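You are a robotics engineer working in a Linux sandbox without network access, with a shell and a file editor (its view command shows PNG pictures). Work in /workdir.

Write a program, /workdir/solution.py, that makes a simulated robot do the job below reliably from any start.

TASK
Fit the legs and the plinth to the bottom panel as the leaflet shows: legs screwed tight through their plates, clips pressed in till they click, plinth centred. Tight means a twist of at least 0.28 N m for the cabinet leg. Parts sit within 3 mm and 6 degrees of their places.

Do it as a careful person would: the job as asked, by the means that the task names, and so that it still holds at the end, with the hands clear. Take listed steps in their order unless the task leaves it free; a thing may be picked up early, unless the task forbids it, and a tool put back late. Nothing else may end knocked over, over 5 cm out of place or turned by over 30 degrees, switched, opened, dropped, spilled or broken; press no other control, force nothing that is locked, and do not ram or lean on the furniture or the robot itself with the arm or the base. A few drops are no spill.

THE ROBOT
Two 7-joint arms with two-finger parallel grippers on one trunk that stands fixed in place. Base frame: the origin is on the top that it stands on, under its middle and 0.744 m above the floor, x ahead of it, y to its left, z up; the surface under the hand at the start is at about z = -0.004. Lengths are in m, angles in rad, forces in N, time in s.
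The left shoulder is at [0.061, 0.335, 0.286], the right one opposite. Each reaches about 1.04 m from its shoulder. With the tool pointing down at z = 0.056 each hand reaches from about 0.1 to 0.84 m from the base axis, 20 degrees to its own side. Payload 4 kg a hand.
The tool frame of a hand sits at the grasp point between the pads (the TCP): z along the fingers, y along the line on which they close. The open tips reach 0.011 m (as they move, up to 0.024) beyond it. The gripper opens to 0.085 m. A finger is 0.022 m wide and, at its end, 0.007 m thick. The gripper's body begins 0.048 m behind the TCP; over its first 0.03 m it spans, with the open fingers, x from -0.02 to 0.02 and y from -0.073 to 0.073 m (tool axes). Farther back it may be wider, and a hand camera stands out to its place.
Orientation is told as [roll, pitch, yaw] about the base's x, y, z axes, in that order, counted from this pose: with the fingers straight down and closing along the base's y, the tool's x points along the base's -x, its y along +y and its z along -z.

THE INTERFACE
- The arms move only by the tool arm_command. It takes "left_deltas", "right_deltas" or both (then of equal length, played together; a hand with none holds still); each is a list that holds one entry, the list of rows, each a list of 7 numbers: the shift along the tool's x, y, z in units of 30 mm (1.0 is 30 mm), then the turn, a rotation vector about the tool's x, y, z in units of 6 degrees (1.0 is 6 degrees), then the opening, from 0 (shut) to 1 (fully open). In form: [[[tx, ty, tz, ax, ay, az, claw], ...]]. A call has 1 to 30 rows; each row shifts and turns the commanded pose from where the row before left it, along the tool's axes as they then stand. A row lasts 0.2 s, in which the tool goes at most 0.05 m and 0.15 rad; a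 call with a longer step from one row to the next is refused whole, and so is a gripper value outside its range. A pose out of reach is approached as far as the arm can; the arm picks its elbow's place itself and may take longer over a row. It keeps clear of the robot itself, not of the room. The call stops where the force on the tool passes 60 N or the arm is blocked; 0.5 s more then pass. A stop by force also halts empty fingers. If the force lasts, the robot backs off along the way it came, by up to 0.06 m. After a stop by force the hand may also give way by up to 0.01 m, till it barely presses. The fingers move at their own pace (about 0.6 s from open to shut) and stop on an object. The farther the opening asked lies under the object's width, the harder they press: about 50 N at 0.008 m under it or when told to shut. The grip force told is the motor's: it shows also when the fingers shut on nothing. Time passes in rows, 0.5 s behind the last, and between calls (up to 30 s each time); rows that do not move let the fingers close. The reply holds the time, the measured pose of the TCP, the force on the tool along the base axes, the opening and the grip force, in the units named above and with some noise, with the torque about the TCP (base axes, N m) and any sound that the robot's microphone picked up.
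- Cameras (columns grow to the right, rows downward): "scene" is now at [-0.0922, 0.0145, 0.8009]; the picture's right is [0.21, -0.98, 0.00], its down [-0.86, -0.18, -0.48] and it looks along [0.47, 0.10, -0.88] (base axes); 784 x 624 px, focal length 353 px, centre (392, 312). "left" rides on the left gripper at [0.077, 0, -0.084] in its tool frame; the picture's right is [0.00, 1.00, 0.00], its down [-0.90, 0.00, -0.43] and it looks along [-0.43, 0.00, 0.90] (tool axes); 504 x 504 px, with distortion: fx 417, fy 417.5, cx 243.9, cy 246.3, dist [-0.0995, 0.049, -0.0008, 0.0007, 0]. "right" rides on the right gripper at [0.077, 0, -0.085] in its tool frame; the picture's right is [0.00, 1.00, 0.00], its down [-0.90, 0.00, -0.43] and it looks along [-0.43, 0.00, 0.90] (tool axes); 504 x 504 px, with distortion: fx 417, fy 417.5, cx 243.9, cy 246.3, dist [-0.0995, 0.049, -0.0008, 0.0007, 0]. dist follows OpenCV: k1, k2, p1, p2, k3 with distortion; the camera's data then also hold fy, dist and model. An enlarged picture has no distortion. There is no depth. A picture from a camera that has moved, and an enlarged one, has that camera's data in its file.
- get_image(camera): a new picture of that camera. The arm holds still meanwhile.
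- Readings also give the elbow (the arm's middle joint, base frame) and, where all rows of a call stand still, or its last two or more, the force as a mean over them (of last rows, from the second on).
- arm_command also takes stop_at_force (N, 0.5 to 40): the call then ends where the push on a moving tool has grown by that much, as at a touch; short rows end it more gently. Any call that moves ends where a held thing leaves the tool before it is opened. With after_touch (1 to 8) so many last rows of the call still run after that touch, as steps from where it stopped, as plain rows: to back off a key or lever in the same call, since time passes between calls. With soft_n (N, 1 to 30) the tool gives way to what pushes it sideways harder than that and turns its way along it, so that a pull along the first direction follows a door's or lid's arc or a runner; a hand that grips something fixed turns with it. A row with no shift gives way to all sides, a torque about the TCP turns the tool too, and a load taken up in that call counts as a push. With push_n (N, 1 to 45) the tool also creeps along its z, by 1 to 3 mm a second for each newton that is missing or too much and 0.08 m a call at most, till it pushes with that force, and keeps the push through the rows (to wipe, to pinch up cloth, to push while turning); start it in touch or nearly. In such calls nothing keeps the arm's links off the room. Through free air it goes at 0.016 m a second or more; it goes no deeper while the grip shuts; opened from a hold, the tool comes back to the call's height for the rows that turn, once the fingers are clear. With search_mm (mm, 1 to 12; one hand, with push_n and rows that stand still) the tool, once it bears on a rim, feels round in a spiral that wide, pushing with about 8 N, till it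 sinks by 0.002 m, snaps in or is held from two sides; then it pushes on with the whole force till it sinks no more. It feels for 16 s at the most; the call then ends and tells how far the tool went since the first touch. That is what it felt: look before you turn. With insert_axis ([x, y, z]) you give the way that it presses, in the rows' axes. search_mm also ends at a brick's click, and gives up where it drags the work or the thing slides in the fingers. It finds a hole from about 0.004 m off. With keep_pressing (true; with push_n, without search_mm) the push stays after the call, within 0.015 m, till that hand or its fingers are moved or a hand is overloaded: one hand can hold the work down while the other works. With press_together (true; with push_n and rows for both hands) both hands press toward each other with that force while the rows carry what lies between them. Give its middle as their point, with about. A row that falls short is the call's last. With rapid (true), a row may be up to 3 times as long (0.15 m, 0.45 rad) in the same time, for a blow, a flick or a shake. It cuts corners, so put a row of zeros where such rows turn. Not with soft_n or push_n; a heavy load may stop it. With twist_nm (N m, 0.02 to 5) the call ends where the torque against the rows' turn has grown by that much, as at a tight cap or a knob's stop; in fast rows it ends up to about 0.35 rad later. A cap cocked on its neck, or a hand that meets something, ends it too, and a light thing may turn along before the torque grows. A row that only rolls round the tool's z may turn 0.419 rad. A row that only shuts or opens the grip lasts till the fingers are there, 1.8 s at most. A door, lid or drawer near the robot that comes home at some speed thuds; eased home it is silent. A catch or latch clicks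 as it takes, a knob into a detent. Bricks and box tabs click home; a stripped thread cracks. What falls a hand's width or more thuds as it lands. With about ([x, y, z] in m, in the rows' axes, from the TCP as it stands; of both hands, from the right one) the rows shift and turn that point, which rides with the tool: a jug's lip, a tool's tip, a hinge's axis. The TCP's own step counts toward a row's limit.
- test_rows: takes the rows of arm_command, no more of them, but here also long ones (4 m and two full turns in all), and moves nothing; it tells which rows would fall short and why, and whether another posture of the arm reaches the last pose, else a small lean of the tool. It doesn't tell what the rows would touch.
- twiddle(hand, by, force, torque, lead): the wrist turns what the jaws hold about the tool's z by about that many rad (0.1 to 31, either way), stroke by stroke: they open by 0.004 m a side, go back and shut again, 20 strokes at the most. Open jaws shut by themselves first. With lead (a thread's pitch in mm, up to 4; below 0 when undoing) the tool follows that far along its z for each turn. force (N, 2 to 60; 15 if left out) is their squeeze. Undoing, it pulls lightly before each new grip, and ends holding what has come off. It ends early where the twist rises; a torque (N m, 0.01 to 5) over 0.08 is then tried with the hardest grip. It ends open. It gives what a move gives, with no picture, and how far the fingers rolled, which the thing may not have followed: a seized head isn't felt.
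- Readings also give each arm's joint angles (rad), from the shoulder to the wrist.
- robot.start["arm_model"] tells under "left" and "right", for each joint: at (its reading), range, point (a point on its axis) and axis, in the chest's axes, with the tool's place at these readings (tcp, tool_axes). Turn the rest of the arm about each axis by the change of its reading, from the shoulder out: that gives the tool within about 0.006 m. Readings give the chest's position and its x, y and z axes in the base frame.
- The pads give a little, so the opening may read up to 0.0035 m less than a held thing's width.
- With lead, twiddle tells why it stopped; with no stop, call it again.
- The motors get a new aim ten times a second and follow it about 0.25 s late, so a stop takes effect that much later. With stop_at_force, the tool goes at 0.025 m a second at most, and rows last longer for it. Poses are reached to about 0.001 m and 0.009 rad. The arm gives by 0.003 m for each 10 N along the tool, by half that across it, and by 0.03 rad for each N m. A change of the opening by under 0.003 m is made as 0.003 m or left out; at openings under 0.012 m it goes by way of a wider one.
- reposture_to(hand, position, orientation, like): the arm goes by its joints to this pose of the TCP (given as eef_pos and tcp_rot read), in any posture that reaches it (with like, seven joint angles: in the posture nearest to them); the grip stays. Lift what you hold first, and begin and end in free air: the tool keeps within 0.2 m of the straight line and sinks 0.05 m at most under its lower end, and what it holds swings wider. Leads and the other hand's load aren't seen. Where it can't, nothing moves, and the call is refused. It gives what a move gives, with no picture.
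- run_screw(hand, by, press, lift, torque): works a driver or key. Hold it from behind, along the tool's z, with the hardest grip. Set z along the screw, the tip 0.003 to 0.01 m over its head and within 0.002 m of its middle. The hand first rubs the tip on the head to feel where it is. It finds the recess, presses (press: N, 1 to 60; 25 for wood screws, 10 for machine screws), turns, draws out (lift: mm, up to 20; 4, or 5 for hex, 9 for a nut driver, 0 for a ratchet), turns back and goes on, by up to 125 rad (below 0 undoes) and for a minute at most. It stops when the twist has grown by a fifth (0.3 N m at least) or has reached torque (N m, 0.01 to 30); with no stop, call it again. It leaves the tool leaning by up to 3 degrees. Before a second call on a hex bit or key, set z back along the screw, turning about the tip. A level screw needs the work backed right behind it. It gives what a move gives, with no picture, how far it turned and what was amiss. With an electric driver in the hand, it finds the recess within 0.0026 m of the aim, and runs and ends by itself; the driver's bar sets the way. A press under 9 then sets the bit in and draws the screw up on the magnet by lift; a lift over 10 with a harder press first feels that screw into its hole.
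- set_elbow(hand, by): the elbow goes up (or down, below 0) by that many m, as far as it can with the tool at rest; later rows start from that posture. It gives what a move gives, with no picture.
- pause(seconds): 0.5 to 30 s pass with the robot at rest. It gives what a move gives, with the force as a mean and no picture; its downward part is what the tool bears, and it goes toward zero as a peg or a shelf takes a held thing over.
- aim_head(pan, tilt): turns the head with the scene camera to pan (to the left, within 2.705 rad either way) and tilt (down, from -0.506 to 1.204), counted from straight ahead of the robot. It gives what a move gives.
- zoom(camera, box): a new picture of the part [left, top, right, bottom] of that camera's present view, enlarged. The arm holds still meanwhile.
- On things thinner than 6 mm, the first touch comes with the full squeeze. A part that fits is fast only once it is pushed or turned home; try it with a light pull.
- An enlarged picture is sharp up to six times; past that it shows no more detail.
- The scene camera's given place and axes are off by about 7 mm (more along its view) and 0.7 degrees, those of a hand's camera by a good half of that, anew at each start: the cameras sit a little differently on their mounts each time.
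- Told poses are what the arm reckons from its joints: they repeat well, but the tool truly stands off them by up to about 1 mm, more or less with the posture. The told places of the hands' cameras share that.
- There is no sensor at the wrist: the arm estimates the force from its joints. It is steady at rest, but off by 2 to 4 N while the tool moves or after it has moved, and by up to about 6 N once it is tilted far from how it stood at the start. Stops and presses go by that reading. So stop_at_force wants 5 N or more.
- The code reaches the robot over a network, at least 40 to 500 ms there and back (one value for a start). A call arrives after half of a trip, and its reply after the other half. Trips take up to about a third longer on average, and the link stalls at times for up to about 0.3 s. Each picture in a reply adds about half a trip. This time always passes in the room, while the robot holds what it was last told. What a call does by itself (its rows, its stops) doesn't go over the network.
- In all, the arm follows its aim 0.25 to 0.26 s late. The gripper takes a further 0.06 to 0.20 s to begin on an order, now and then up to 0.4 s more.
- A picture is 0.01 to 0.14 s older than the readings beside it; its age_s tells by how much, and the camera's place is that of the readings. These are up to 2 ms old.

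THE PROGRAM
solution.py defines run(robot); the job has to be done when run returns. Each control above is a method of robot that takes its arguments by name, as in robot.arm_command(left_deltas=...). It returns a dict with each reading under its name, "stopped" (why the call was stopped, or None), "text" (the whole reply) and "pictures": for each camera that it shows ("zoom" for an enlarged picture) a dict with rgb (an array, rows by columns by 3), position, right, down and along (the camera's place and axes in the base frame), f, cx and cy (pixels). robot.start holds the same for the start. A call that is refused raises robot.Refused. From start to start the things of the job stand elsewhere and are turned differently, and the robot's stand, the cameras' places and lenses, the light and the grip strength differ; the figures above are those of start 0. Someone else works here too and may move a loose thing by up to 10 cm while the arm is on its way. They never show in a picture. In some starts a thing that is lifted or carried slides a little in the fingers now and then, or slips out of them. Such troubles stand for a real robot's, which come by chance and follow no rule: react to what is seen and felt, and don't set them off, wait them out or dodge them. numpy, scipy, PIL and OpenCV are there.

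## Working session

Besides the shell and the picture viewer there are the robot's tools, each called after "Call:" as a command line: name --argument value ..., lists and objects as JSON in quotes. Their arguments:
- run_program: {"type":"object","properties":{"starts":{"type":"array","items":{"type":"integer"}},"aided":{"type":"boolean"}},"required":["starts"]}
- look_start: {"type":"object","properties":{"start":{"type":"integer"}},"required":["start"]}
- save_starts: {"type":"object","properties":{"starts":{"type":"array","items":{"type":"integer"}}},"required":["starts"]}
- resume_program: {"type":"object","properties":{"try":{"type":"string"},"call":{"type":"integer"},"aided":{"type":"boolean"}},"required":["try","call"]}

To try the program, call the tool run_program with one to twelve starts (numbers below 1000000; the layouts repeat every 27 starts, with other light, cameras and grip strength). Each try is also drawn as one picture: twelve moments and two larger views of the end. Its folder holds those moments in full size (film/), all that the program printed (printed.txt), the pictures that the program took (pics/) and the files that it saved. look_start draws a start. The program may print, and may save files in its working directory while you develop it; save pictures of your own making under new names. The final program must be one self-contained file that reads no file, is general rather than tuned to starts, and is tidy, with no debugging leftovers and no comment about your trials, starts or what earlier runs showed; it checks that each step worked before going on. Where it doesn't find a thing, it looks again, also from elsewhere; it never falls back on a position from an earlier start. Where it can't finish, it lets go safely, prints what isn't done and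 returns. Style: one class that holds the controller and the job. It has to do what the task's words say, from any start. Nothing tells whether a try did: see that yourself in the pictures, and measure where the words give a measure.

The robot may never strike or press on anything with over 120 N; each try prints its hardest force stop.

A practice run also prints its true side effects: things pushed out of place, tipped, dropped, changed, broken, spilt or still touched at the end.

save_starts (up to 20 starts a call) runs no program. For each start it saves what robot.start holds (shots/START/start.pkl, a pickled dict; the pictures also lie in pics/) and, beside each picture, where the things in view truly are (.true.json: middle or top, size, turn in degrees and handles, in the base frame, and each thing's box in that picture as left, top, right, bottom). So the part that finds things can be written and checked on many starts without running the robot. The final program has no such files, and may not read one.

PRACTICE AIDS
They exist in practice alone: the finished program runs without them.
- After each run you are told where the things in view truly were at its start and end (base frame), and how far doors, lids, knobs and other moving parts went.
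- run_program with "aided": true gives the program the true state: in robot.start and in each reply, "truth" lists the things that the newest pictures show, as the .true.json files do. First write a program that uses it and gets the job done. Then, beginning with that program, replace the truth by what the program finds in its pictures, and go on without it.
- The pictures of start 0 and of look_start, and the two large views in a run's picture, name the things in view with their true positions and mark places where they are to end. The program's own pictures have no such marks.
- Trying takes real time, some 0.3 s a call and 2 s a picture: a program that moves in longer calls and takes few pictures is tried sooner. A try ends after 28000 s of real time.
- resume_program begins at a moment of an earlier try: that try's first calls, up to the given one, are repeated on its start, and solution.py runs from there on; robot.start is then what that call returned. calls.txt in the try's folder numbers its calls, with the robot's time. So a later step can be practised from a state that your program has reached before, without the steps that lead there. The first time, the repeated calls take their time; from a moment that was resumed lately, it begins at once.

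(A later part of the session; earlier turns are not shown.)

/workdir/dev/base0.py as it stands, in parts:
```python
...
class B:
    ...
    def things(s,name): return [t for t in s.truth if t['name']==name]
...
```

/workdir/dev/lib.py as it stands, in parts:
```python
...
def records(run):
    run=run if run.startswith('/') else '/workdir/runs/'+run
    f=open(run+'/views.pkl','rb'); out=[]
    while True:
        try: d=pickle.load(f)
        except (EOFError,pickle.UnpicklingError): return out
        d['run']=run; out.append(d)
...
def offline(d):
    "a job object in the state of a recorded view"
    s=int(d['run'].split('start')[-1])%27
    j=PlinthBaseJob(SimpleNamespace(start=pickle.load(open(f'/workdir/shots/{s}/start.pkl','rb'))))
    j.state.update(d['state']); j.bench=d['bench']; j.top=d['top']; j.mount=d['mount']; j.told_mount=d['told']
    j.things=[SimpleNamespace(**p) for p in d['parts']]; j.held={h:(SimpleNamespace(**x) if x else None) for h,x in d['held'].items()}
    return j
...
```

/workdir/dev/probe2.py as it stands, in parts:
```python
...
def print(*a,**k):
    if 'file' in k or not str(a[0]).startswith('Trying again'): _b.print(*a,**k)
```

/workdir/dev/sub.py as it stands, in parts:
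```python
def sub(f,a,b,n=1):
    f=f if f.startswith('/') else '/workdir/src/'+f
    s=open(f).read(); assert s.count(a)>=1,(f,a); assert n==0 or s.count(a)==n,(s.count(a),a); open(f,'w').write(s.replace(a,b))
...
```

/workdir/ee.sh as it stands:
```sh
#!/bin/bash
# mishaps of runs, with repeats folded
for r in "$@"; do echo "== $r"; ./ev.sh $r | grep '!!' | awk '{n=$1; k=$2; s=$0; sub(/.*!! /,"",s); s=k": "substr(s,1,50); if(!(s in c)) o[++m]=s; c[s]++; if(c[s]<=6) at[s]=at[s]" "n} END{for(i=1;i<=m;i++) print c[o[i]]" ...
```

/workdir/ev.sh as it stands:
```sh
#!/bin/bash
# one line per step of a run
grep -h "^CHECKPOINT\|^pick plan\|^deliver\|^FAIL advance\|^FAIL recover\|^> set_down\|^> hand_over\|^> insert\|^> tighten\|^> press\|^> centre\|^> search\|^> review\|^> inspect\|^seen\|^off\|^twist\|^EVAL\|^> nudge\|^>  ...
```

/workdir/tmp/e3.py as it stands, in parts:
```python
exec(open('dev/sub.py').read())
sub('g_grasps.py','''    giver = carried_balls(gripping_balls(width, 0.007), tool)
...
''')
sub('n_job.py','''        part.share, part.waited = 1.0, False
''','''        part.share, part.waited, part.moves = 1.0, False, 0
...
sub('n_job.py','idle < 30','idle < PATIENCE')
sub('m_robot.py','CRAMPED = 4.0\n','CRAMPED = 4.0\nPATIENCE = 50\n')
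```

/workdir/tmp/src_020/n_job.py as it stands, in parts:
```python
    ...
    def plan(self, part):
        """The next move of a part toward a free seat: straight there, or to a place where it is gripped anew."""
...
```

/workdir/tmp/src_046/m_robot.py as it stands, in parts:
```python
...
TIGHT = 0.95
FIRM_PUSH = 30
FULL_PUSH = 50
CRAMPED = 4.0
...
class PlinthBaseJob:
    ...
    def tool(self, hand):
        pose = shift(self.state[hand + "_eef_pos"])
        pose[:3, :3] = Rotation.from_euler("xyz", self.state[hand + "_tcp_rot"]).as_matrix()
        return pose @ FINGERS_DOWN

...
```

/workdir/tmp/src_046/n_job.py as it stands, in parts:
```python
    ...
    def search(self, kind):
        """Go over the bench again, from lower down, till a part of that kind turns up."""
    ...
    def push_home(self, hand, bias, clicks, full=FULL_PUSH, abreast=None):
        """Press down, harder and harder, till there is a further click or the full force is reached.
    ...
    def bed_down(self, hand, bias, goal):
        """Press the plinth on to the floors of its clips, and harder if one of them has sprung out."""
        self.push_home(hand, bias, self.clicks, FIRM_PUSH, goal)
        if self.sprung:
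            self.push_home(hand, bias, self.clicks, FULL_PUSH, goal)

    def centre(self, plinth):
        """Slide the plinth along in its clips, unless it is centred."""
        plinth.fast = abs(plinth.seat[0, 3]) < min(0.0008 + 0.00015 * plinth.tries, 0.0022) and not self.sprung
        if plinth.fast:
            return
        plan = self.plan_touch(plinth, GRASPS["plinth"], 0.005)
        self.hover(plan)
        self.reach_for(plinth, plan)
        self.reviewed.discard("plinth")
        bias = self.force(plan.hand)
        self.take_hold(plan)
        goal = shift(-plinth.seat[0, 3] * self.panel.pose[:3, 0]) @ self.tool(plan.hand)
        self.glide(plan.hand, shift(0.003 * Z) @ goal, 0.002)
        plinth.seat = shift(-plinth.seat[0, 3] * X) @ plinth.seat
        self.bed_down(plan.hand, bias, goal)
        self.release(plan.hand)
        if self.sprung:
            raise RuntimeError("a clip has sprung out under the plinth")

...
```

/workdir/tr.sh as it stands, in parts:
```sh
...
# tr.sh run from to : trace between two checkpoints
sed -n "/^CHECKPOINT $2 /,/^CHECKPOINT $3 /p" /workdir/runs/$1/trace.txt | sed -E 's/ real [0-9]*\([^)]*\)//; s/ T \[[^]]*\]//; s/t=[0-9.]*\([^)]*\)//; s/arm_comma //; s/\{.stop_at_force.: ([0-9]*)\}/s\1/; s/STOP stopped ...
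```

Call:
run_program --starts '[123,91,134,135,128,130,117]' --aided true

```text
start 123: the program ran to its end; ended at 1717 s after 1000 calls; force stops 0; side effects: none; picture: runs/046_start123/film.png
truly, at the start (base frame, m): bottom panel middle [0.275, 0.092, 0.002], turned -85.0 degrees; leg plate middle [0.527, 0.436, 0.008], turned 17.0 degrees; leg plate middle [0.406, 0.407, 0.008], turned -137.0 degrees; leg plate middle [0.553, 0.238, 0.008], turned 89.0 degrees; leg plate middle [0.085, 0.056, 0.008], turned -173.0 degrees; plinth board middle [0.421, 0.143, 0.038], turned -85.0 degrees; cabinet leg middle [0.322, -0.37, 0.011], turned -91.0 degrees; cabinet leg middle [0.065, -0.154, 0.011], turned -59.0 degrees; cabinet leg middle [0.402, -0.066, 0.015], turned 166.0 degrees; cabinet leg middle [0.375, -0.103, 0.011], turned 58.0 degrees; plinth rest middle [0.421, 0.143, 0.007], turned -85.0 degrees; leaflet middle [0.593, -0.154, 0.127], turned -85.0 degrees; leg holder middle [0.298, -0.208, 0.014], turned -85.0 degrees; plate holder middle [0.266, 0.392, 0.001], turned -85.0 degrees
truly, at the end (base frame, m): bottom panel middle [0.27, 0.089, 0.002], turned -90.0 degrees; leg plate middle [0.221, 0.21, 0.016], turned 89.0 degrees; leg plate middle [0.22, -0.032, 0.016], turned -92.0 degrees; leg plate middle [0.321, 0.21, 0.016], turned 90.0 degrees; leg plate middle [0.32, -0.033, 0.016], turned -91.0 degrees; plinth board middle [0.183, 0.089, 0.052], turned -90.0 degrees; cabinet leg middle [0.321, 0.201, 0.046], turned 180.0 degrees; cabinet leg middle [0.32, -0.023, 0.046], turned -115.0 degrees; cabinet leg middle [0.221, 0.201, 0.046], turned -101.0 degrees; cabinet leg middle [0.22, -0.023, 0.046], turned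 34.0 degrees; plinth clip middle [0.182, 0.039, 0.019], turned 90.0 degrees; plinth clip middle [0.183, 0.139, 0.019], turned -90.0 degrees; plinth rest middle [0.421, 0.143, 0.007], turned -85.0 degrees; plate holder middle [0.266, 0.392, 0.001], turned -86.0 degrees; leg holder middle [0.298, -0.208, 0.014], turned -85.0 degrees
All parts are fitted.
EVAL  plate xy1.1 z0 leg xy1.0 z0 clip xy1.0 z1 plinth xy1.0 z0

start 91: the program ran to its end; ended at 1819 s after 993 calls; force stops 0; side effects: none; picture: runs/046_start91/film.png
truly, at the start (base frame, m): bottom panel middle [0.303, 0.019, -0.001], turned -76.0 degrees; leg plate middle [0.493, 0.365, 0.005], turned 131.0 degrees; leg plate middle [0.224, 0.502, 0.005], turned -18.0 degrees; leg plate middle [0.088, 0.22, 0.005], turned -52.0 degrees; plinth board middle [0.43, 0.133, 0.035], turned -76.0 degrees; cabinet leg middle [0.204, -0.115, 0.012], turned 48.0 degrees; cabinet leg middle [0.37, -0.409, 0.008], turned 74.0 degrees; cabinet leg middle [0.197, -0.261, 0.008], turned -153.0 degrees; cabinet leg middle [0.445, -0.146, 0.008], turned -149.0 degrees; plinth clip middle [0.394, 0.486, 0.001], turned 100.0 degrees; plinth clip middle [0.08, 0.049, 0.001], turned 91.0 degrees; leaflet middle [0.644, -0.184, 0.124], turned -79.0 degrees; plinth rest middle [0.43, 0.133, 0.004], turned -76.0 degrees; leg holder middle [0.357, -0.264, 0.011], turned 103.0 degrees; plate holder middle [0.239, 0.324, -0.002], turned -77.0 degrees
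truly, at the end (base frame, m): bottom panel middle [0.304, 0.029, -0.001], turned -83.0 degrees; leg plate middle [0.339, 0.156, 0.013], turned 97.0 degrees; leg plate middle [0.268, -0.098, 0.013], turned -83.0 degrees; leg plate middle [0.24, 0.144, 0.013], turned 97.0 degrees; leg plate middle [0.367, -0.086, 0.013], turned -84.0 degrees; plinth board middle [0.216, 0.02, 0.049], turned -83.0 degrees; cabinet leg middle [0.241, 0.134, 0.043], turned -47.0 degrees; cabinet leg middle [0.34, 0.146, 0.043], turned 145.0 degrees; cabinet leg middle [0.267, -0.088, 0.043], turned 92.0 degrees; cabinet leg middle [0.366, -0.077, 0.043], turned 93.0 degrees; plinth clip middle [0.211, 0.068, 0.016], turned 97.0 degrees; plinth clip middle [0.222, -0.031, 0.016], turned 96.0 degrees; plinth rest middle [0.431, 0.133, 0.004], turned -76.0 degrees; plate holder middle [0.239, 0.324, -0.002], turned -77.0 degrees; leg holder middle [0.357, -0.264, 0.011], turned 103.0 degrees
All parts are fitted.
EVAL  plate xy1.5 z0 leg xy1.6 z0 clip xy0.8 z1 plinth xy1.8 z0

start 134: the program ran to its end; ended at 1673 s after 880 calls; force stops 0; side effects: none; picture: runs/046_start134/film.png
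truly, at the start (base frame, m): bottom panel middle [0.29, 0.15, 0.006], turned 97.0 degrees; leg plate middle [0.547, 0.282, 0.012], turned -142.0 degrees; leg plate middle [0.038, 0.557, 0.012], turned -19.0 degrees; leg plate middle [0.479, 0.494, 0.012], turned 75.0 degrees; leg plate middle [0.507, 0.374, 0.012], turned -14.0 degrees; plinth board middle [0.429, 0.205, 0.042], turned -81.0 degrees; cabinet leg middle [0.114, -0.203, 0.015], turned -99.0 degrees; cabinet leg middle [0.389, -0.269, 0.015], turned 116.0 degrees; cabinet leg middle [0.488, -0.124, 0.015], turned -6.0 degrees; cabinet leg middle [0.292, -0.292, 0.015], turned 3.0 degrees; plinth clip middle [0.411, 0.407, 0.008], turned -63.0 degrees; leaflet middle [0.629, -0.077, 0.131], turned -81.0 degrees; leg holder middle [0.342, -0.143, 0.018], turned -81.0 degrees; plinth rest middle [0.429, 0.205, 0.011], turned -81.0 degrees; plate holder middle [0.265, 0.452, 0.005], turned -81.0 degrees
truly, at the end (base frame, m): bottom panel middle [0.291, 0.147, 0.006], turned 89.0 degrees; leg plate middle [0.238, 0.026, 0.02], turned -91.0 degrees; leg plate middle [0.244, 0.269, 0.02], turned 88.0 degrees; leg plate middle [0.344, 0.266, 0.02], turned 88.0 degrees; leg plate middle [0.338, 0.024, 0.02], turned -91.0 degrees; plinth board middle [0.379, 0.145, 0.056], turned -91.0 degrees; cabinet leg middle [0.338, 0.033, 0.05], turned -21.0 degrees; cabinet leg middle [0.344, 0.257, 0.05], turned -172.0 degrees; cabinet leg middle [0.244, 0.26, 0.05], turned -22.0 degrees; cabinet leg middle [0.238, 0.036, 0.05], turned -33.0 degrees; plinth clip middle [0.378, 0.094, 0.023], turned -91.0 degrees; plinth clip middle [0.38, 0.194, 0.023], turned 89.0 degrees; plinth rest middle [0.43, 0.205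, 0.011], turned -81.0 degrees; leg holder middle [0.342, -0.143, 0.018], turned -81.0 degrees; plate holder middle [0.265, 0.452, 0.005], turned -81.0 degrees; leaflet middle [0.629, -0.077, 0.131], turned -81.0 degrees
All parts are fitted.
EVAL  plate xy1.8 z0 leg xy1.5 z0 clip xy1.5 z1 plinth xy0.5 z0

start 135: the program ran to its end; ended at 1635 s after 1009 calls; force stops 0; side effects: none; picture: runs/046_start135/film.png
truly, at the start (base frame, m): bottom panel middle [0.432, 0.187, 0.004], turned -145.0 degrees; leg plate middle [0.628, 0.608, 0.01], turned 54.0 degrees; leg plate middle [0.432, 0.398, 0.01], turned 165.0 degrees; leg plate middle [0.891, 0.21, 0.01], turned -58.0 degrees; leg plate middle [0.564, 0.49, 0.01], turned 159.0 degrees; plinth board middle [0.577, 0.083, 0.04], turned -144.0 degrees; cabinet leg middle [0.325, -0.051, 0.013], turned 89.0 degrees; cabinet leg middle [0.094, -0.11, 0.013], turned 17.0 degrees; cabinet leg middle [0.02, 0.135, 0.013], turned -168.0 degrees; cabinet leg middle [0.18, 0.262, 0.013], turned 144.0 degrees; plinth clip middle [0.731, 0.118, 0.006], turned -7.0 degrees; plinth clip middle [0.55, 0.341, 0.009], turned -69.0 degrees; leaflet middle [0.381, -0.213, 0.129], turned -145.0 degrees; leg holder middle [0.186, 0.015, 0.016], turned -145.0 degrees; plinth rest middle [0.577, 0.083, 0.009], turned -144.0 degrees; plate holder middle [0.687, 0.346, 0.003], turned -145.0 degrees
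truly, at the end (base frame, m): bottom panel middle [0.432, 0.193, 0.004], turned -153.0 degrees; leg plate middle [0.301, 0.183, 0.018], turned -153.0 degrees; leg plate middle [0.347, 0.093, 0.018], turned -154.0 degrees; leg plate middle [0.563, 0.203, 0.018], turned 27.0 degrees; leg plate middle [0.518, 0.292, 0.018], turned 27.0 degrees; plinth board middle [0.393, 0.272, 0.054], turned -153.0 degrees; cabinet leg middle [0.554, 0.199, 0.048], turned 114.0 degrees; cabinet leg middle [0.354, 0.098, 0.048], turned -106.0 degrees; cabinet leg middle [0.309, 0.187, 0.048], turned 140.0 degrees; cabinet leg middle [0.509, 0.288, 0.048], turned 162.0 degrees; plinth clip middle [0.437, 0.294, 0.021], turned 27.0 degrees; plinth clip middle [0.348, 0.249, 0.021], turned -152.0 degrees; plinth rest middle [0.577, 0.083, 0.009], turned -144.0 degrees; plate holder middle [0.687, 0.346, 0.003], turned -145.0 degrees; leg holder middle [0.186, 0.015, 0.016], turned -145.0 degrees; leaflet middle [0.381, -0.213, 0.129], turned -145.0 degrees
All parts are fitted.
EVAL  plate xy0.8 z0 leg xy1.0 z0 clip xy0.6 z1 plinth xy1.1 z0

start 128: the program ran to its end; ended at 1908 s after 1047 calls; force stops 0; side effects: none; picture: runs/046_start128/film.png
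truly, at the start (base frame, m): bottom panel middle [0.237, 0.57, -0.002], turned 39.0 degrees; leg plate middle [0.272, 1.059, 0.004], turned 17.0 degrees; leg plate middle [0.592, 0.84, 0.004], turned 65.0 degrees; leg plate middle [0.177, 0.805, 0.004], turned -13.0 degrees; leg plate middle [0.368, 0.845, 0.01], turned -93.0 degrees; plinth board middle [0.503, 0.617, 0.034], turned -91.0 degrees; cabinet leg middle [0.403, 0.093, 0.007], turned -79.0 degrees; cabinet leg middle [0.487, 0.378, 0.007], turned -11.0 degrees; cabinet leg middle [0.464, 0.269, 0.007], turned 9.0 degrees; cabinet leg middle [0.175, 0.253, 0.007], turned -126.0 degrees; plinth clip middle [0.126, 0.943, 0.0], turned 123.0 degrees; plinth clip middle [0.371, 1.015, 0.0], turned 137.0 degrees; bush plate middle [0.3, -0.043, -0.004], turned -93.0 degrees; jig fence middle [0.382, -0.103, -0.003], turned -93.0 degrees; plinth rest middle [0.503, 0.617, 0.003], turned -91.0 degrees; leg holder middle [0.32, 0.281, 0.01], turned -93.0 degrees
truly, at the end (base frame, m): bottom panel middle [0.244, 0.575, -0.002], turned 33.0 degrees; leg plate middle [0.17, 0.466, 0.012], turned -147.0 degrees; leg plate middle [0.115, 0.55, 0.012], turned -147.0 degrees; leg plate middle [0.319, 0.684, 0.012], turned 33.0 degrees; leg plate middle [0.374, 0.6, 0.012], turned 33.0 degrees; plinth board middle [0.293, 0.501, 0.048], turned -147.0 degrees; cabinet leg middle [0.123, 0.555, 0.042], turned -40.0 degrees; cabinet leg middle [0.311, 0.678, 0.042], turned -24.0 degrees; cabinet leg middle [0.178, 0.471, 0.042], turned -107.0 degrees; cabinet leg middle [0.365, 0.594, 0.042], turned 35.0 degrees; plinth clip middle [0.334, 0.528, 0.015], turned -147.0 degrees; plinth clip middle [0.251, 0.474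, 0.015], turned -147.0 degrees; plinth rest middle [0.503, 0.617, 0.003], turned -91.0 degrees; leg holder middle [0.32, 0.281, 0.01], turned -93.0 degrees; leaflet middle [0.514, -0.391, 0.123], turned -93.0 degrees; plate holder middle [0.37, 0.879, -0.003], turned -93.0 degrees
All parts are fitted.
EVAL  plate xy1.2 z0 leg xy1.3 z0 clip xy1.0 z1 plinth xy1.1 z0

start 130: the program ran to its end; ended at 1391 s after 835 calls; force stops 0; side effects: none; picture: runs/046_start130/film.png
truly, at the start (base frame, m): bottom panel middle [0.402, 0.396, 0.007], turned -103.0 degrees; leg plate middle [0.576, 0.85, 0.013], turned 136.0 degrees; leg plate middle [0.693, 0.72, 0.013], turned -45.0 degrees; leg plate middle [0.314, 0.8, 0.013], turned 81.0 degrees; leg plate middle [0.227, 0.658, 0.013], turned 172.0 degrees; plinth board middle [0.56, 0.386, 0.043], turned -106.0 degrees; cabinet leg middle [0.471, 0.151, 0.015], turned 113.0 degrees; cabinet leg middle [0.445, 0.021, 0.016], turned -175.0 degrees; cabinet leg middle [0.228, 0.206, 0.016], turned -70.0 degrees; cabinet leg middle [0.225, 0.383, 0.016], turned -56.0 degrees; plinth clip middle [0.271, 0.558, 0.008], turned 40.0 degrees; plinth clip middle [0.724, 0.462, 0.008], turned 70.0 degrees; leg holder middle [0.333, 0.104, 0.019], turned -103.0 degrees; leaflet middle [0.631, 0.064, 0.131], turned -103.0 degrees; plate holder middle [0.486, 0.684, 0.006], turned -103.0 degrees; bush plate middle [0.259, -0.213, 0.005], turned -103.0 degrees
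truly, at the end (base frame, m): bottom panel middle [0.399, 0.402, 0.007], turned -110.0 degrees; leg plate middle [0.311, 0.304, 0.021], turned -110.0 degrees; leg plate middle [0.405, 0.27, 0.021], turned -109.0 degrees; leg plate middle [0.393, 0.533, 0.021], turned 70.0 degrees; leg plate middle [0.487, 0.499, 0.021], turned 69.0 degrees; plinth board middle [0.317, 0.432, 0.057], turned -110.0 degrees; cabinet leg middle [0.314, 0.313, 0.051], turned 164.0 degrees; cabinet leg middle [0.408, 0.279, 0.051], turned -148.0 degrees; cabinet leg middle [0.39, 0.524, 0.051], turned 113.0 degrees; cabinet leg middle [0.484, 0.49, 0.051], turned -141.0 degrees; plinth clip middle [0.333, 0.479, 0.023], turned 70.0 degrees; plinth clip middle [0.299, 0.384, 0.023], turned -110.0 degrees; plinth rest middle [0.561, 0.386, 0.012], turned -105.0 degrees; plate holder middle [0.486, 0.684, 0.006], turned -103.0 degrees; leg holder middle [0.333, 0.104, 0.019], turned -103.0 degrees; leaflet middle [0.631, 0.064, 0.131], turned -103.0 degrees
All parts are fitted.
EVAL  plate xy1.1 z0 leg xy0.9 z0 clip xy1.1 z0 plinth xy0.7 z0

start 117: the program ran to its end; ended at 1665 s after 820 calls; force stops 0; side effects: none; picture: runs/046_start117/film.png
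truly, at the start (base frame, m): bottom panel middle [0.298, -0.099, 0.007], turned 90.0 degrees; leg plate middle [0.459, 0.153, 0.013], turned 176.0 degrees; leg plate middle [0.41, 0.342, 0.013], turned -176.0 degrees; leg plate middle [0.06, 0.194, 0.013], turned 49.0 degrees; leg plate middle [0.565, 0.168, 0.013], turned 55.0 degrees; plinth board middle [0.448, -0.049, 0.043], turned -89.0 degrees; cabinet leg middle [0.254, -0.536, 0.016], turned -115.0 degrees; cabinet leg middle [0.443, -0.43, 0.016], turned 58.0 degrees; cabinet leg middle [0.414, -0.354, 0.016], turned 174.0 degrees; plinth clip middle [0.144, 0.062, 0.008], turned -172.0 degrees; plinth clip middle [0.113, -0.114, 0.008], turned -103.0 degrees; plinth rest middle [0.448, -0.049, 0.012], turned -89.0 degrees; leaflet middle [0.602, -0.353, 0.131], turned -87.0 degrees; leg holder middle [0.278, -0.384, 0.019], turned -91.0 degrees; bush plate middle [0.331, -0.724, 0.005], turned -87.0 degrees; jig fence middle [0.419, -0.774, 0.006], turned -87.0 degrees
truly, at the end (base frame, m): bottom panel middle [0.299, -0.092, 0.007], turned 83.0 degrees; leg plate middle [0.364, 0.022, 0.021], turned 83.0 degrees; leg plate middle [0.235, -0.206, 0.021], turned -97.0 degrees; leg plate middle [0.264, 0.034, 0.021], turned 83.0 degrees; leg plate middle [0.333, -0.219, 0.021], turned -97.0 degrees; plinth board middle [0.387, -0.103, 0.057], turned -97.0 degrees; cabinet leg middle [0.264, 0.025, 0.051], turned -52.0 degrees; cabinet leg middle [0.236, -0.197, 0.051], turned -158.0 degrees; cabinet leg middle [0.335, -0.21, 0.051], turned 92.0 degrees; cabinet leg middle [0.363, 0.013, 0.051], turned -143.0 degrees; plinth clip middle [0.393, -0.054, 0.023], turned 83.0 degrees; plinth clip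 middle [0.38, -0.153, 0.023], turned 83.0 degrees; plinth rest middle [0.448, -0.049, 0.012], turned -88.0 degrees; leg holder middle [0.278, -0.384, 0.019], turned -91.0 degrees; plate holder middle [0.295, 0.201, 0.006], turned -87.0 degrees; leaflet middle [0.602, -0.353, 0.131], turned -87.0 degrees
All parts are fitted.
EVAL  plate xy0.9 z0 leg xy1.0 z0 clip xy1.1 z0 plinth xy0.7 z0
```

```bash
cd /workdir; ./ee.sh 046_start{123,91,134,135,128,130,117}; for r in runs/04[56]_*; do echo $r $(grep "^ends" $r/trace.txt | sed -E 's/ends p=\(([-0-9.]*).* ([0-9.]*)$/\1(\2)/') $(grep -o "plinth xy.*" $r/printed.txt); done; sed -n '/def evaluate/,$p' dev/trace.py | head -30
```

```text
== 046_start123
== 046_start91
1x plate: stopped (left hand): the held thing left the tool; @ 137
1x plate: the plate is not where it was @ 141
== 046_start134
1x plate: the panel is not where it was @ 76
== 046_start135
== 046_start128
5x clip: reposture_to was refused: it found no way there; n @ 764 773 781 788 796
== 046_start130
== 046_start117
runs/045_start119 2.3(0.78) -1.0(0.84) plinth xy1.0 z0
runs/045_start121 -3.1(0.70) -1.7(0.65) -1.2(0.73) plinth xy1.0 z0
runs/045_start123 plinth xy240.9 z14
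runs/045_start124 -5.4(0.82) -1.3(0.85) -0.3(0.77) plinth xy1.1 z0
runs/045_start125 1.1(0.65) 1.0(0.64) plinth xy0.5 z0
runs/045_start126 0.2(0.63) plinth xy0.9 z0
runs/045_start132 -2.7(0.79) -1.6(0.78) -1.6(0.72) -1.4(0.75) -1.8(0.75) -1.4(0.77) plinth xy1.0 z0
runs/046_start117 -0.1(0.76) plinth xy0.7 z0
runs/046_start123 -2.7(0.76) -1.4(0.81) -0.6(0.83) plinth xy1.0 z0
runs/046_start128 -3.8(0.80) -2.0(0.84) -1.8(0.82) -3.3(0.81) -0.8(0.85) plinth xy1.1 z0
runs/046_start130 -1.5(0.79) -1.1(0.73) plinth xy0.7 z0
runs/046_start134 0.2(0.80) plinth xy0.5 z0
runs/046_start135 -3.6(0.73) -1.7(0.77) -1.0(0.86) plinth xy1.1 z0
runs/046_start91 1.1(0.83) 1.2(0.82) 1.5(0.84) 1.9(0.83) 1.1(0.83) plinth xy1.8 z0
def evaluate(j):
    tr=j.state.get('truth')
    if not tr: return
    P=[t for t in tr if t['name']=='bottom panel']
    if not P: return print('EVAL no panel in view')
    P=P[0]; T=shift(P['centre'])@turn(Z,np.radians(P['yaw']))@shift(0.008*Z)
    if T[:3,0]@j.panel.pose[:3,0]<0: T=T@turn(Z,np.pi)
    out=''
    for name,kind in (('leg plate','plate'),('cabinet leg','leg'),('plinth clip','clip'),('plinth board','plinth')):
        C=np.array([t['centre'] for t in tr if t['name']==name] or [(9,9,9)]); C=apply(inverse(T),C)
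        E=np.array([min(C-place_of(s,middle_of(SHAPES[kind])),key=length) for s in SEATS[kind]])*1e3
        out+=' %s xy%.1f z%.0f'%(kind,length(E[:,:2]).max(),np.abs(E[:,2]).max())
    print('EVAL',out); log('EVAL',out)
```

```bash
cd /workdir && cat > dev/t83.py <<'E'
exec(open('/workdir/dev/lib.py').read())
import re
for run in sys.argv[1:]:
    R=records(run); print(run)
    L=open(f'/workdir/runs/{run}/trace.txt').read().split('\n')
    panel=offline(R[-1]).things[0].pose; ax=panel[:3,0]
    on=False; xs=[]; view=None
    for l in L:
        m=re.search(r'view (\d+)',l)
        if m: view=int(m[1])
        if l.startswith('> centre'): on=True; xs=[]
        if l.startswith('CHECKPOINT'):
            if on and xs: 
                k=[i for i,x in enumerate(xs) if x[3]>10][0]; print('    ',' '.join('%.1f/%.0f/%.0f'%(x[0]-xs[k][0],x[1]-xs[k][1],x[2]) for x in xs[k:-1]))
            on=False
        m=re.search(r'arm_comma . p \[([^\]]*)\] F \[([^\]]*)\].* w [0-9.]* ([0-9.]*)',l)
        if on and m: F=np.array(m[2].split(','),float); xs.append((np.array(m[1].split(','),float)@ax*1e3,F@ax,F[2],float(m[3])))
        if l.startswith('ends'):
            t={t['name']:np.array(t['centre'])@ax*1e3 for t in R[view]['truth']}
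            print('  ',l[:14],'true panel %.1f plinth-panel %.1f'%(t['bottom panel'],t['plinth board']-t['bottom panel']))
E
python3 dev/t83.py 046_start91 046_start128 045_start132
```

```text
046_start91
   ends p=(1.1 -0 true panel 6.7 plinth-panel -1.2
     0.0/0/1 2.1/-0/-2 0.9/1/1 0.8/2/12 0.0/0/13 0.1/4/24 0.1/3/27 0.1/1/36 -0.0/-0/0
   ends p=(1.2 -0 true panel 6.8 plinth-panel -1.4
     0.0/0/0 0.5/0/-1 1.6/1/2 1.4/3/10 0.1/0/16 -0.1/2/24 -0.1/-1/26 -0.1/2/38 -0.2/0/-0
   ends p=(1.5 -0 true panel 6.8 plinth-panel -1.4
     0.0/0/1 1.7/-1/-2 1.7/0/1 1.6/1/10 0.6/5/18 0.2/5/24 0.2/2/26 0.2/1/34 0.0/-0/-0
   ends p=(1.9 0. true panel 6.8 plinth-panel -2.2
     0.0/0/1 1.7/-0/-2 2.3/-0/1 1.6/2/8 1.1/4/19 1.1/1/22 1.0/2/31 1.1/-1/0
   ends p=(1.1 0. true panel 6.8 plinth-panel -1.4
046_start128
   ends p=(-3.8 - true panel 519.6 plinth-panel 3.9
     0.0/0/-2 -3.4/0/-2 -3.8/1/1 -3.5/-0/12 -3.2/-2/15 -2.1/-1/33 -1.8/1/-2
   ends p=(-2.0 0 true panel 519.6 plinth-panel 1.7
     0.0/0/-1 -1.4/0/-2 -2.2/-1/-2 -1.8/-3/10 -1.1/-1/23 -0.9/-4/21 -0.6/-2/30 -0.4/0/-1
   ends p=(-1.8 - true panel 519.6 plinth-panel 1.7
     0.0/0/-1 -1.3/0/-2 -2.2/1/0 -2.2/-1/10 -1.8/-4/19 0.6/-6/25 1.2/-3/29 1.5/-1/-1
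   ends p=(-3.3 0 true panel 519.6 plinth-panel 3.1
     0.0/0/-3 -3.3/1/-3 -3.5/-1/-0 -3.2/-3/9 -2.7/-1/16 -2.6/-2/27 -2.5/-1/29 -2.7/0/-2
   ends p=(-0.8 - true panel 519.6 plinth-panel 0.3
045_start132
   ends p=(-2.7 0 true panel -308.7 plinth-panel -3.4
     0.0/0/-0 2.1/1/-3 2.9/1/1 2.6/3/5 1.6/3/14 1.3/-0/12 1.1/-1/18 1.2/-2/19 1.2/-2/25 1.2/1/-1 1.1/1/-2
   ends p=(-1.6 0 true panel -308.7 plinth-panel -2.4
     0.0/0/1 1.6/-1/-2 1.5/0/0 0.8/1/5 0.8/2/9 0.8/1/14 0.8/3/18 0.6/-0/21 -0.0/2/28 -0.1/2/1 -0.1/2/0
   ends p=(-1.6 - true panel -308.7 plinth-panel -2.4
     0.0/0/0 1.6/-1/-2 1.0/-2/0 1.0/-1/4 1.0/-1/9 0.5/-1/12 0.2/0/17 0.2/-2/20 0.3/-2/25 0.1/0/0 0.2/-0/-1
   ends p=(-1.4 - true panel -308.7 plinth-panel -1.4
     0.0/0/1 1.9/-0/-1 1.3/-0/0 0.8/1/4 0.5/1/9 -0.2/-2/14 -0.2/-2/16 -0.3/-1/23 -0.2/-5/25 -0.1/1/-0 -0.1/0/-1
   ends p=(-1.8 0 true panel -308.7 plinth-panel -2.4
     0.0/0/-1 1.4/0/-3 1.4/0/1 1.4/1/6 1.2/2/10 0.7/3/17 0.0/3/21 -0.0/-0/21 0.1/-3/27 0.8/1/1 0.7/0/-0
   ends p=(-1.4 - true panel -308.7 plinth-panel -1.4
```

```bash
cd /workdir && cat > tmp/e4.py <<'E'
exec(open('dev/sub.py').read())
sub('n_job.py','''        self.bed_down(plan.hand, bias, goal)
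''','''        # Under a firm push the arm gives to one side, so a light one is tried first.
        self.push_home(plan.hand, bias, self.clicks, LIGHT_PUSH, goal)
        if self.sprung or (self.tool(plan.hand) - goal)[2, 3] > 0.001:
            self.bed_down(plan.hand, bias, goal)
''')
sub('m_robot.py','FIRM_PUSH = 30\n','LIGHT_PUSH = 4\nFIRM_PUSH = 30\n')
E
python3 tmp/e4.py; ./ev.sh 046_start128 | awk '$1>=740 && $1<=860' | cut -c1-150; sed -n "/^CHECKPOINT 764 /,/^CHECKPOINT 781 /p" runs/046_start128/trace.txt | sed -E 's/ real [0-9]*\([^)]*\)//; s/; the comm.*//; s/reposture_to was refused: it found no way there; nothing moved//; s/ T \[[^]]*\]//; s/array//g' | cut -c1-220
```

```text
752 clip [inf 30 11] hand_over
764 clip [inf 30 6] hand_over !! reposture_to was refused: it found no way there; nothing 
773 clip [inf 28 9] hand_over !! reposture_to was refused: it found no way there; nothing 
781 clip [inf 25 10] hand_over !! reposture_to was refused: it found no way there; nothing 
788 clip [inf 22 11] hand_over !! reposture_to was refused: it found no way there; nothing 
796 clip [inf 21 12] hand_over !! reposture_to was refused: it found no way there; nothing 
805 clip
811 clip @0.261,0.124 0.64/1.13 pick l 3.2/10.5
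828 clip [inf 18 14] hand_over
842 clip insert (-0.1 -0.7 -1.5)
860 clip @0.373,0.104 0.73/1.22 pick l 1.4/1.7
CHECKPOINT 764 clip
> advance clip
> deliver right
   view 177 right look_at pics/824_zoom.png
in hand p=(0.1 -0.3 -0.4) r=(-1.3 -0.7 -0.5) 0.85
deliver inf 30.091764073689735 6.731321909122677
> hand_over 
> make_room left 
   #766 t=1466.3(+4.1) reposture l p [0.5012, 0.2263, 0.2009] F [-0.4, -0.1, -0.6] w 0.0461 0.1 dq 0.53 off 0.01 q [ 0.11  0.54  0.22  1.58 -0.52  1.26 -0.78]  
   #767 t=1468.7(+2.4) reposture l p [0.4576, 0.3284, 0.4635] F [-1.5, -0.7, -2.3] w 0.0461 0.2 dq 0.52 off 0.04 q [ 0.03  0.15  0.04  1.2  -0.    1.7  -0.72]  
   #768 t=1471.5(+2.8) reposture r p [0.3996, -0.03, 0.3293] F [-0.5, -0.6, 1.2] w 0.0193 62.6 dq 0.61 off 0.01 q [ 0.1   0.27 -0.01  1.96 -1.12  1.2  -0.12]  
   view 178 right look_at pics/828_zoom.png
in hand p=(-0.5 -0.7 0.1) r=(-1.1 -0.8 -0.5) 0.82
   #770 t=1473.9(+2.4) arm_comma l p [0.4578, 0.3283, 0.463] F [-1.6, -0.9, -2.2] w 0.0488 0.0   
   REFUSED reposture_to  {'hand': 'left', 'position': ([0.404, 0.067, 0.284]), 'orientation': ([-2.241, -0.847,  0.466]), 'like': ([-0.286,  1.158, -0.308,  2.064, -1.352,  1.707, -0.608])}
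   #771 t=1477.0(+3.1) reposture l p [0.3686, 0.1408, 0.2791] F [2.8, -0.6, -0.9] w 0.0488 0.0 dq 0.67 off 0.02 q [-0.12  0.65 -0.12  1.63 -0.68  1.71 -0.66]  
   REFUSED reposture_to  {'hand': 'left', 'position': ([0.404, 0.067, 0.284]), 'orientation': ([-2.241, -0.847,  0.466]), 'like': ([-0.286,  1.158, -0.308,  2.064, -1.352,  1.707, -0.608])}
   #772 t=1479.1(+2.1) reposture l p [0.361, 0.0835, 0.2825] F [1.9, 0.9, -1.8] w 0.0488 0.0 dq 0.33 off 0.01 q [-0.2   0.91 -0.21  1.85 -1.02  1.72 -0.64]  
   REFUSED reposture_to  {'hand': 'left', 'position': ([0.404, 0.067, 0.284]), 'orientation': ([-2.241, -0.847,  0.466]), 'like': ([-0.286,  1.158, -0.308,  2.064, -1.352,  1.707, -0.608])}
FAIL hand_over 
FAIL deliver 
FAIL advance 
> recover
   #773 t=1480.3(+1.2) arm_comma r p [0.3997, -0.0298, 0.3289] F [-0.6, -0.5, 1.2] w 0.0193 62.5   
CHECKPOINT 773 clip
> advance clip
> deliver right
   view 179 right look_at pics/836_zoom.png
in hand p=(0.4 -0.6 -0.2) r=(-1.1 -0.8 -0.2) 0.81
deliver inf 28.221673686474332 9.012002854045807
> hand_over 
> make_room left 
   #775 t=1485.7(+5.4) reposture l p [0.45, 0.4081, 0.4629] F [-1.0, -0.9, -2.7] w 0.0488 0.0 dq 1.02 off 0.04 q [-0.17  0.15  0.04  1.2  -0.    1.71 -0.63]  
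   #776 t=1487.2(+1.5) reposture r p [0.4004, -0.0285, 0.3895] F [-1.9, 1.4, 4.0] w 0.0187 62.9 dq 0.18 off 0.00 q [ 0.11  0.2  -0.    1.84 -1.06  1.3  -0.3 ]  
   #777 t=1496.0(+8.8) reposture r p [0.3911, -0.0284, 0.332] F [0.0, 0.8, 4.8] w 0.0187 62.8 dq 2.40 off 0.06 q [-0.55  0.31 -0.83  2.02 -1.    0.9  -2.7 ]  
   view 180 right look_at pics/841_zoom.png
in hand p=(0.8 -1.0 -0.0) r=(-0.5 -0.6 -0.4) 0.84
   #779 t=1497.9(+1.9) arm_comma l p [0.4504, 0.4079, 0.4629] F [-1.1, -0.9, -2.7] w 0.0488 0.1   
   REFUSED reposture_to  {'hand': 'left', 'position': ([0.398, 0.068, 0.284]), 'orientation': ([ 3.064, -1.147,  1.667]), 'like': ([-0.297,  1.164, -0.304,  2.151, -1.4  ,  1.693,  0.146])}
   #780 t=1501.1(+3.2) reposture l p [0.3765, 0.1681, 0.2779] F [2.4, 0.3, -1.0] w 0.0488 0.1 dq 0.70 off 0.01 q [-0.24  0.66 -0.14  1.67 -0.7   1.7  -0.24]  
   REFUSED reposture_to  {'hand': 'left', 'position': ([0.398, 0.068, 0.284]), 'orientation': ([ 3.064, -1.147,  1.667]), 'like': ([-0.297,  1.164, -0.304,  2.151, -1.4  ,  1.693,  0.146])}
   REFUSED reposture_to  {'hand': 'left', 'position': ([0.366, 0.096, 0.286]), 'orientation': ([ 1.902, -1.23 ,  2.422]), 'like': ([-0.267,  0.913, -0.222,  1.912, -1.05 ,  1.695, -0.049])}
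FAIL hand_over 
FAIL deliver 
FAIL advance 
> recover
   #781 t=1502.5(+1.4) arm_comma r p [0.391, -0.0282, 0.332] F [0.1, 0.8, 4.8] w 0.0187 62.4   
CHECKPOINT 781 clip
```

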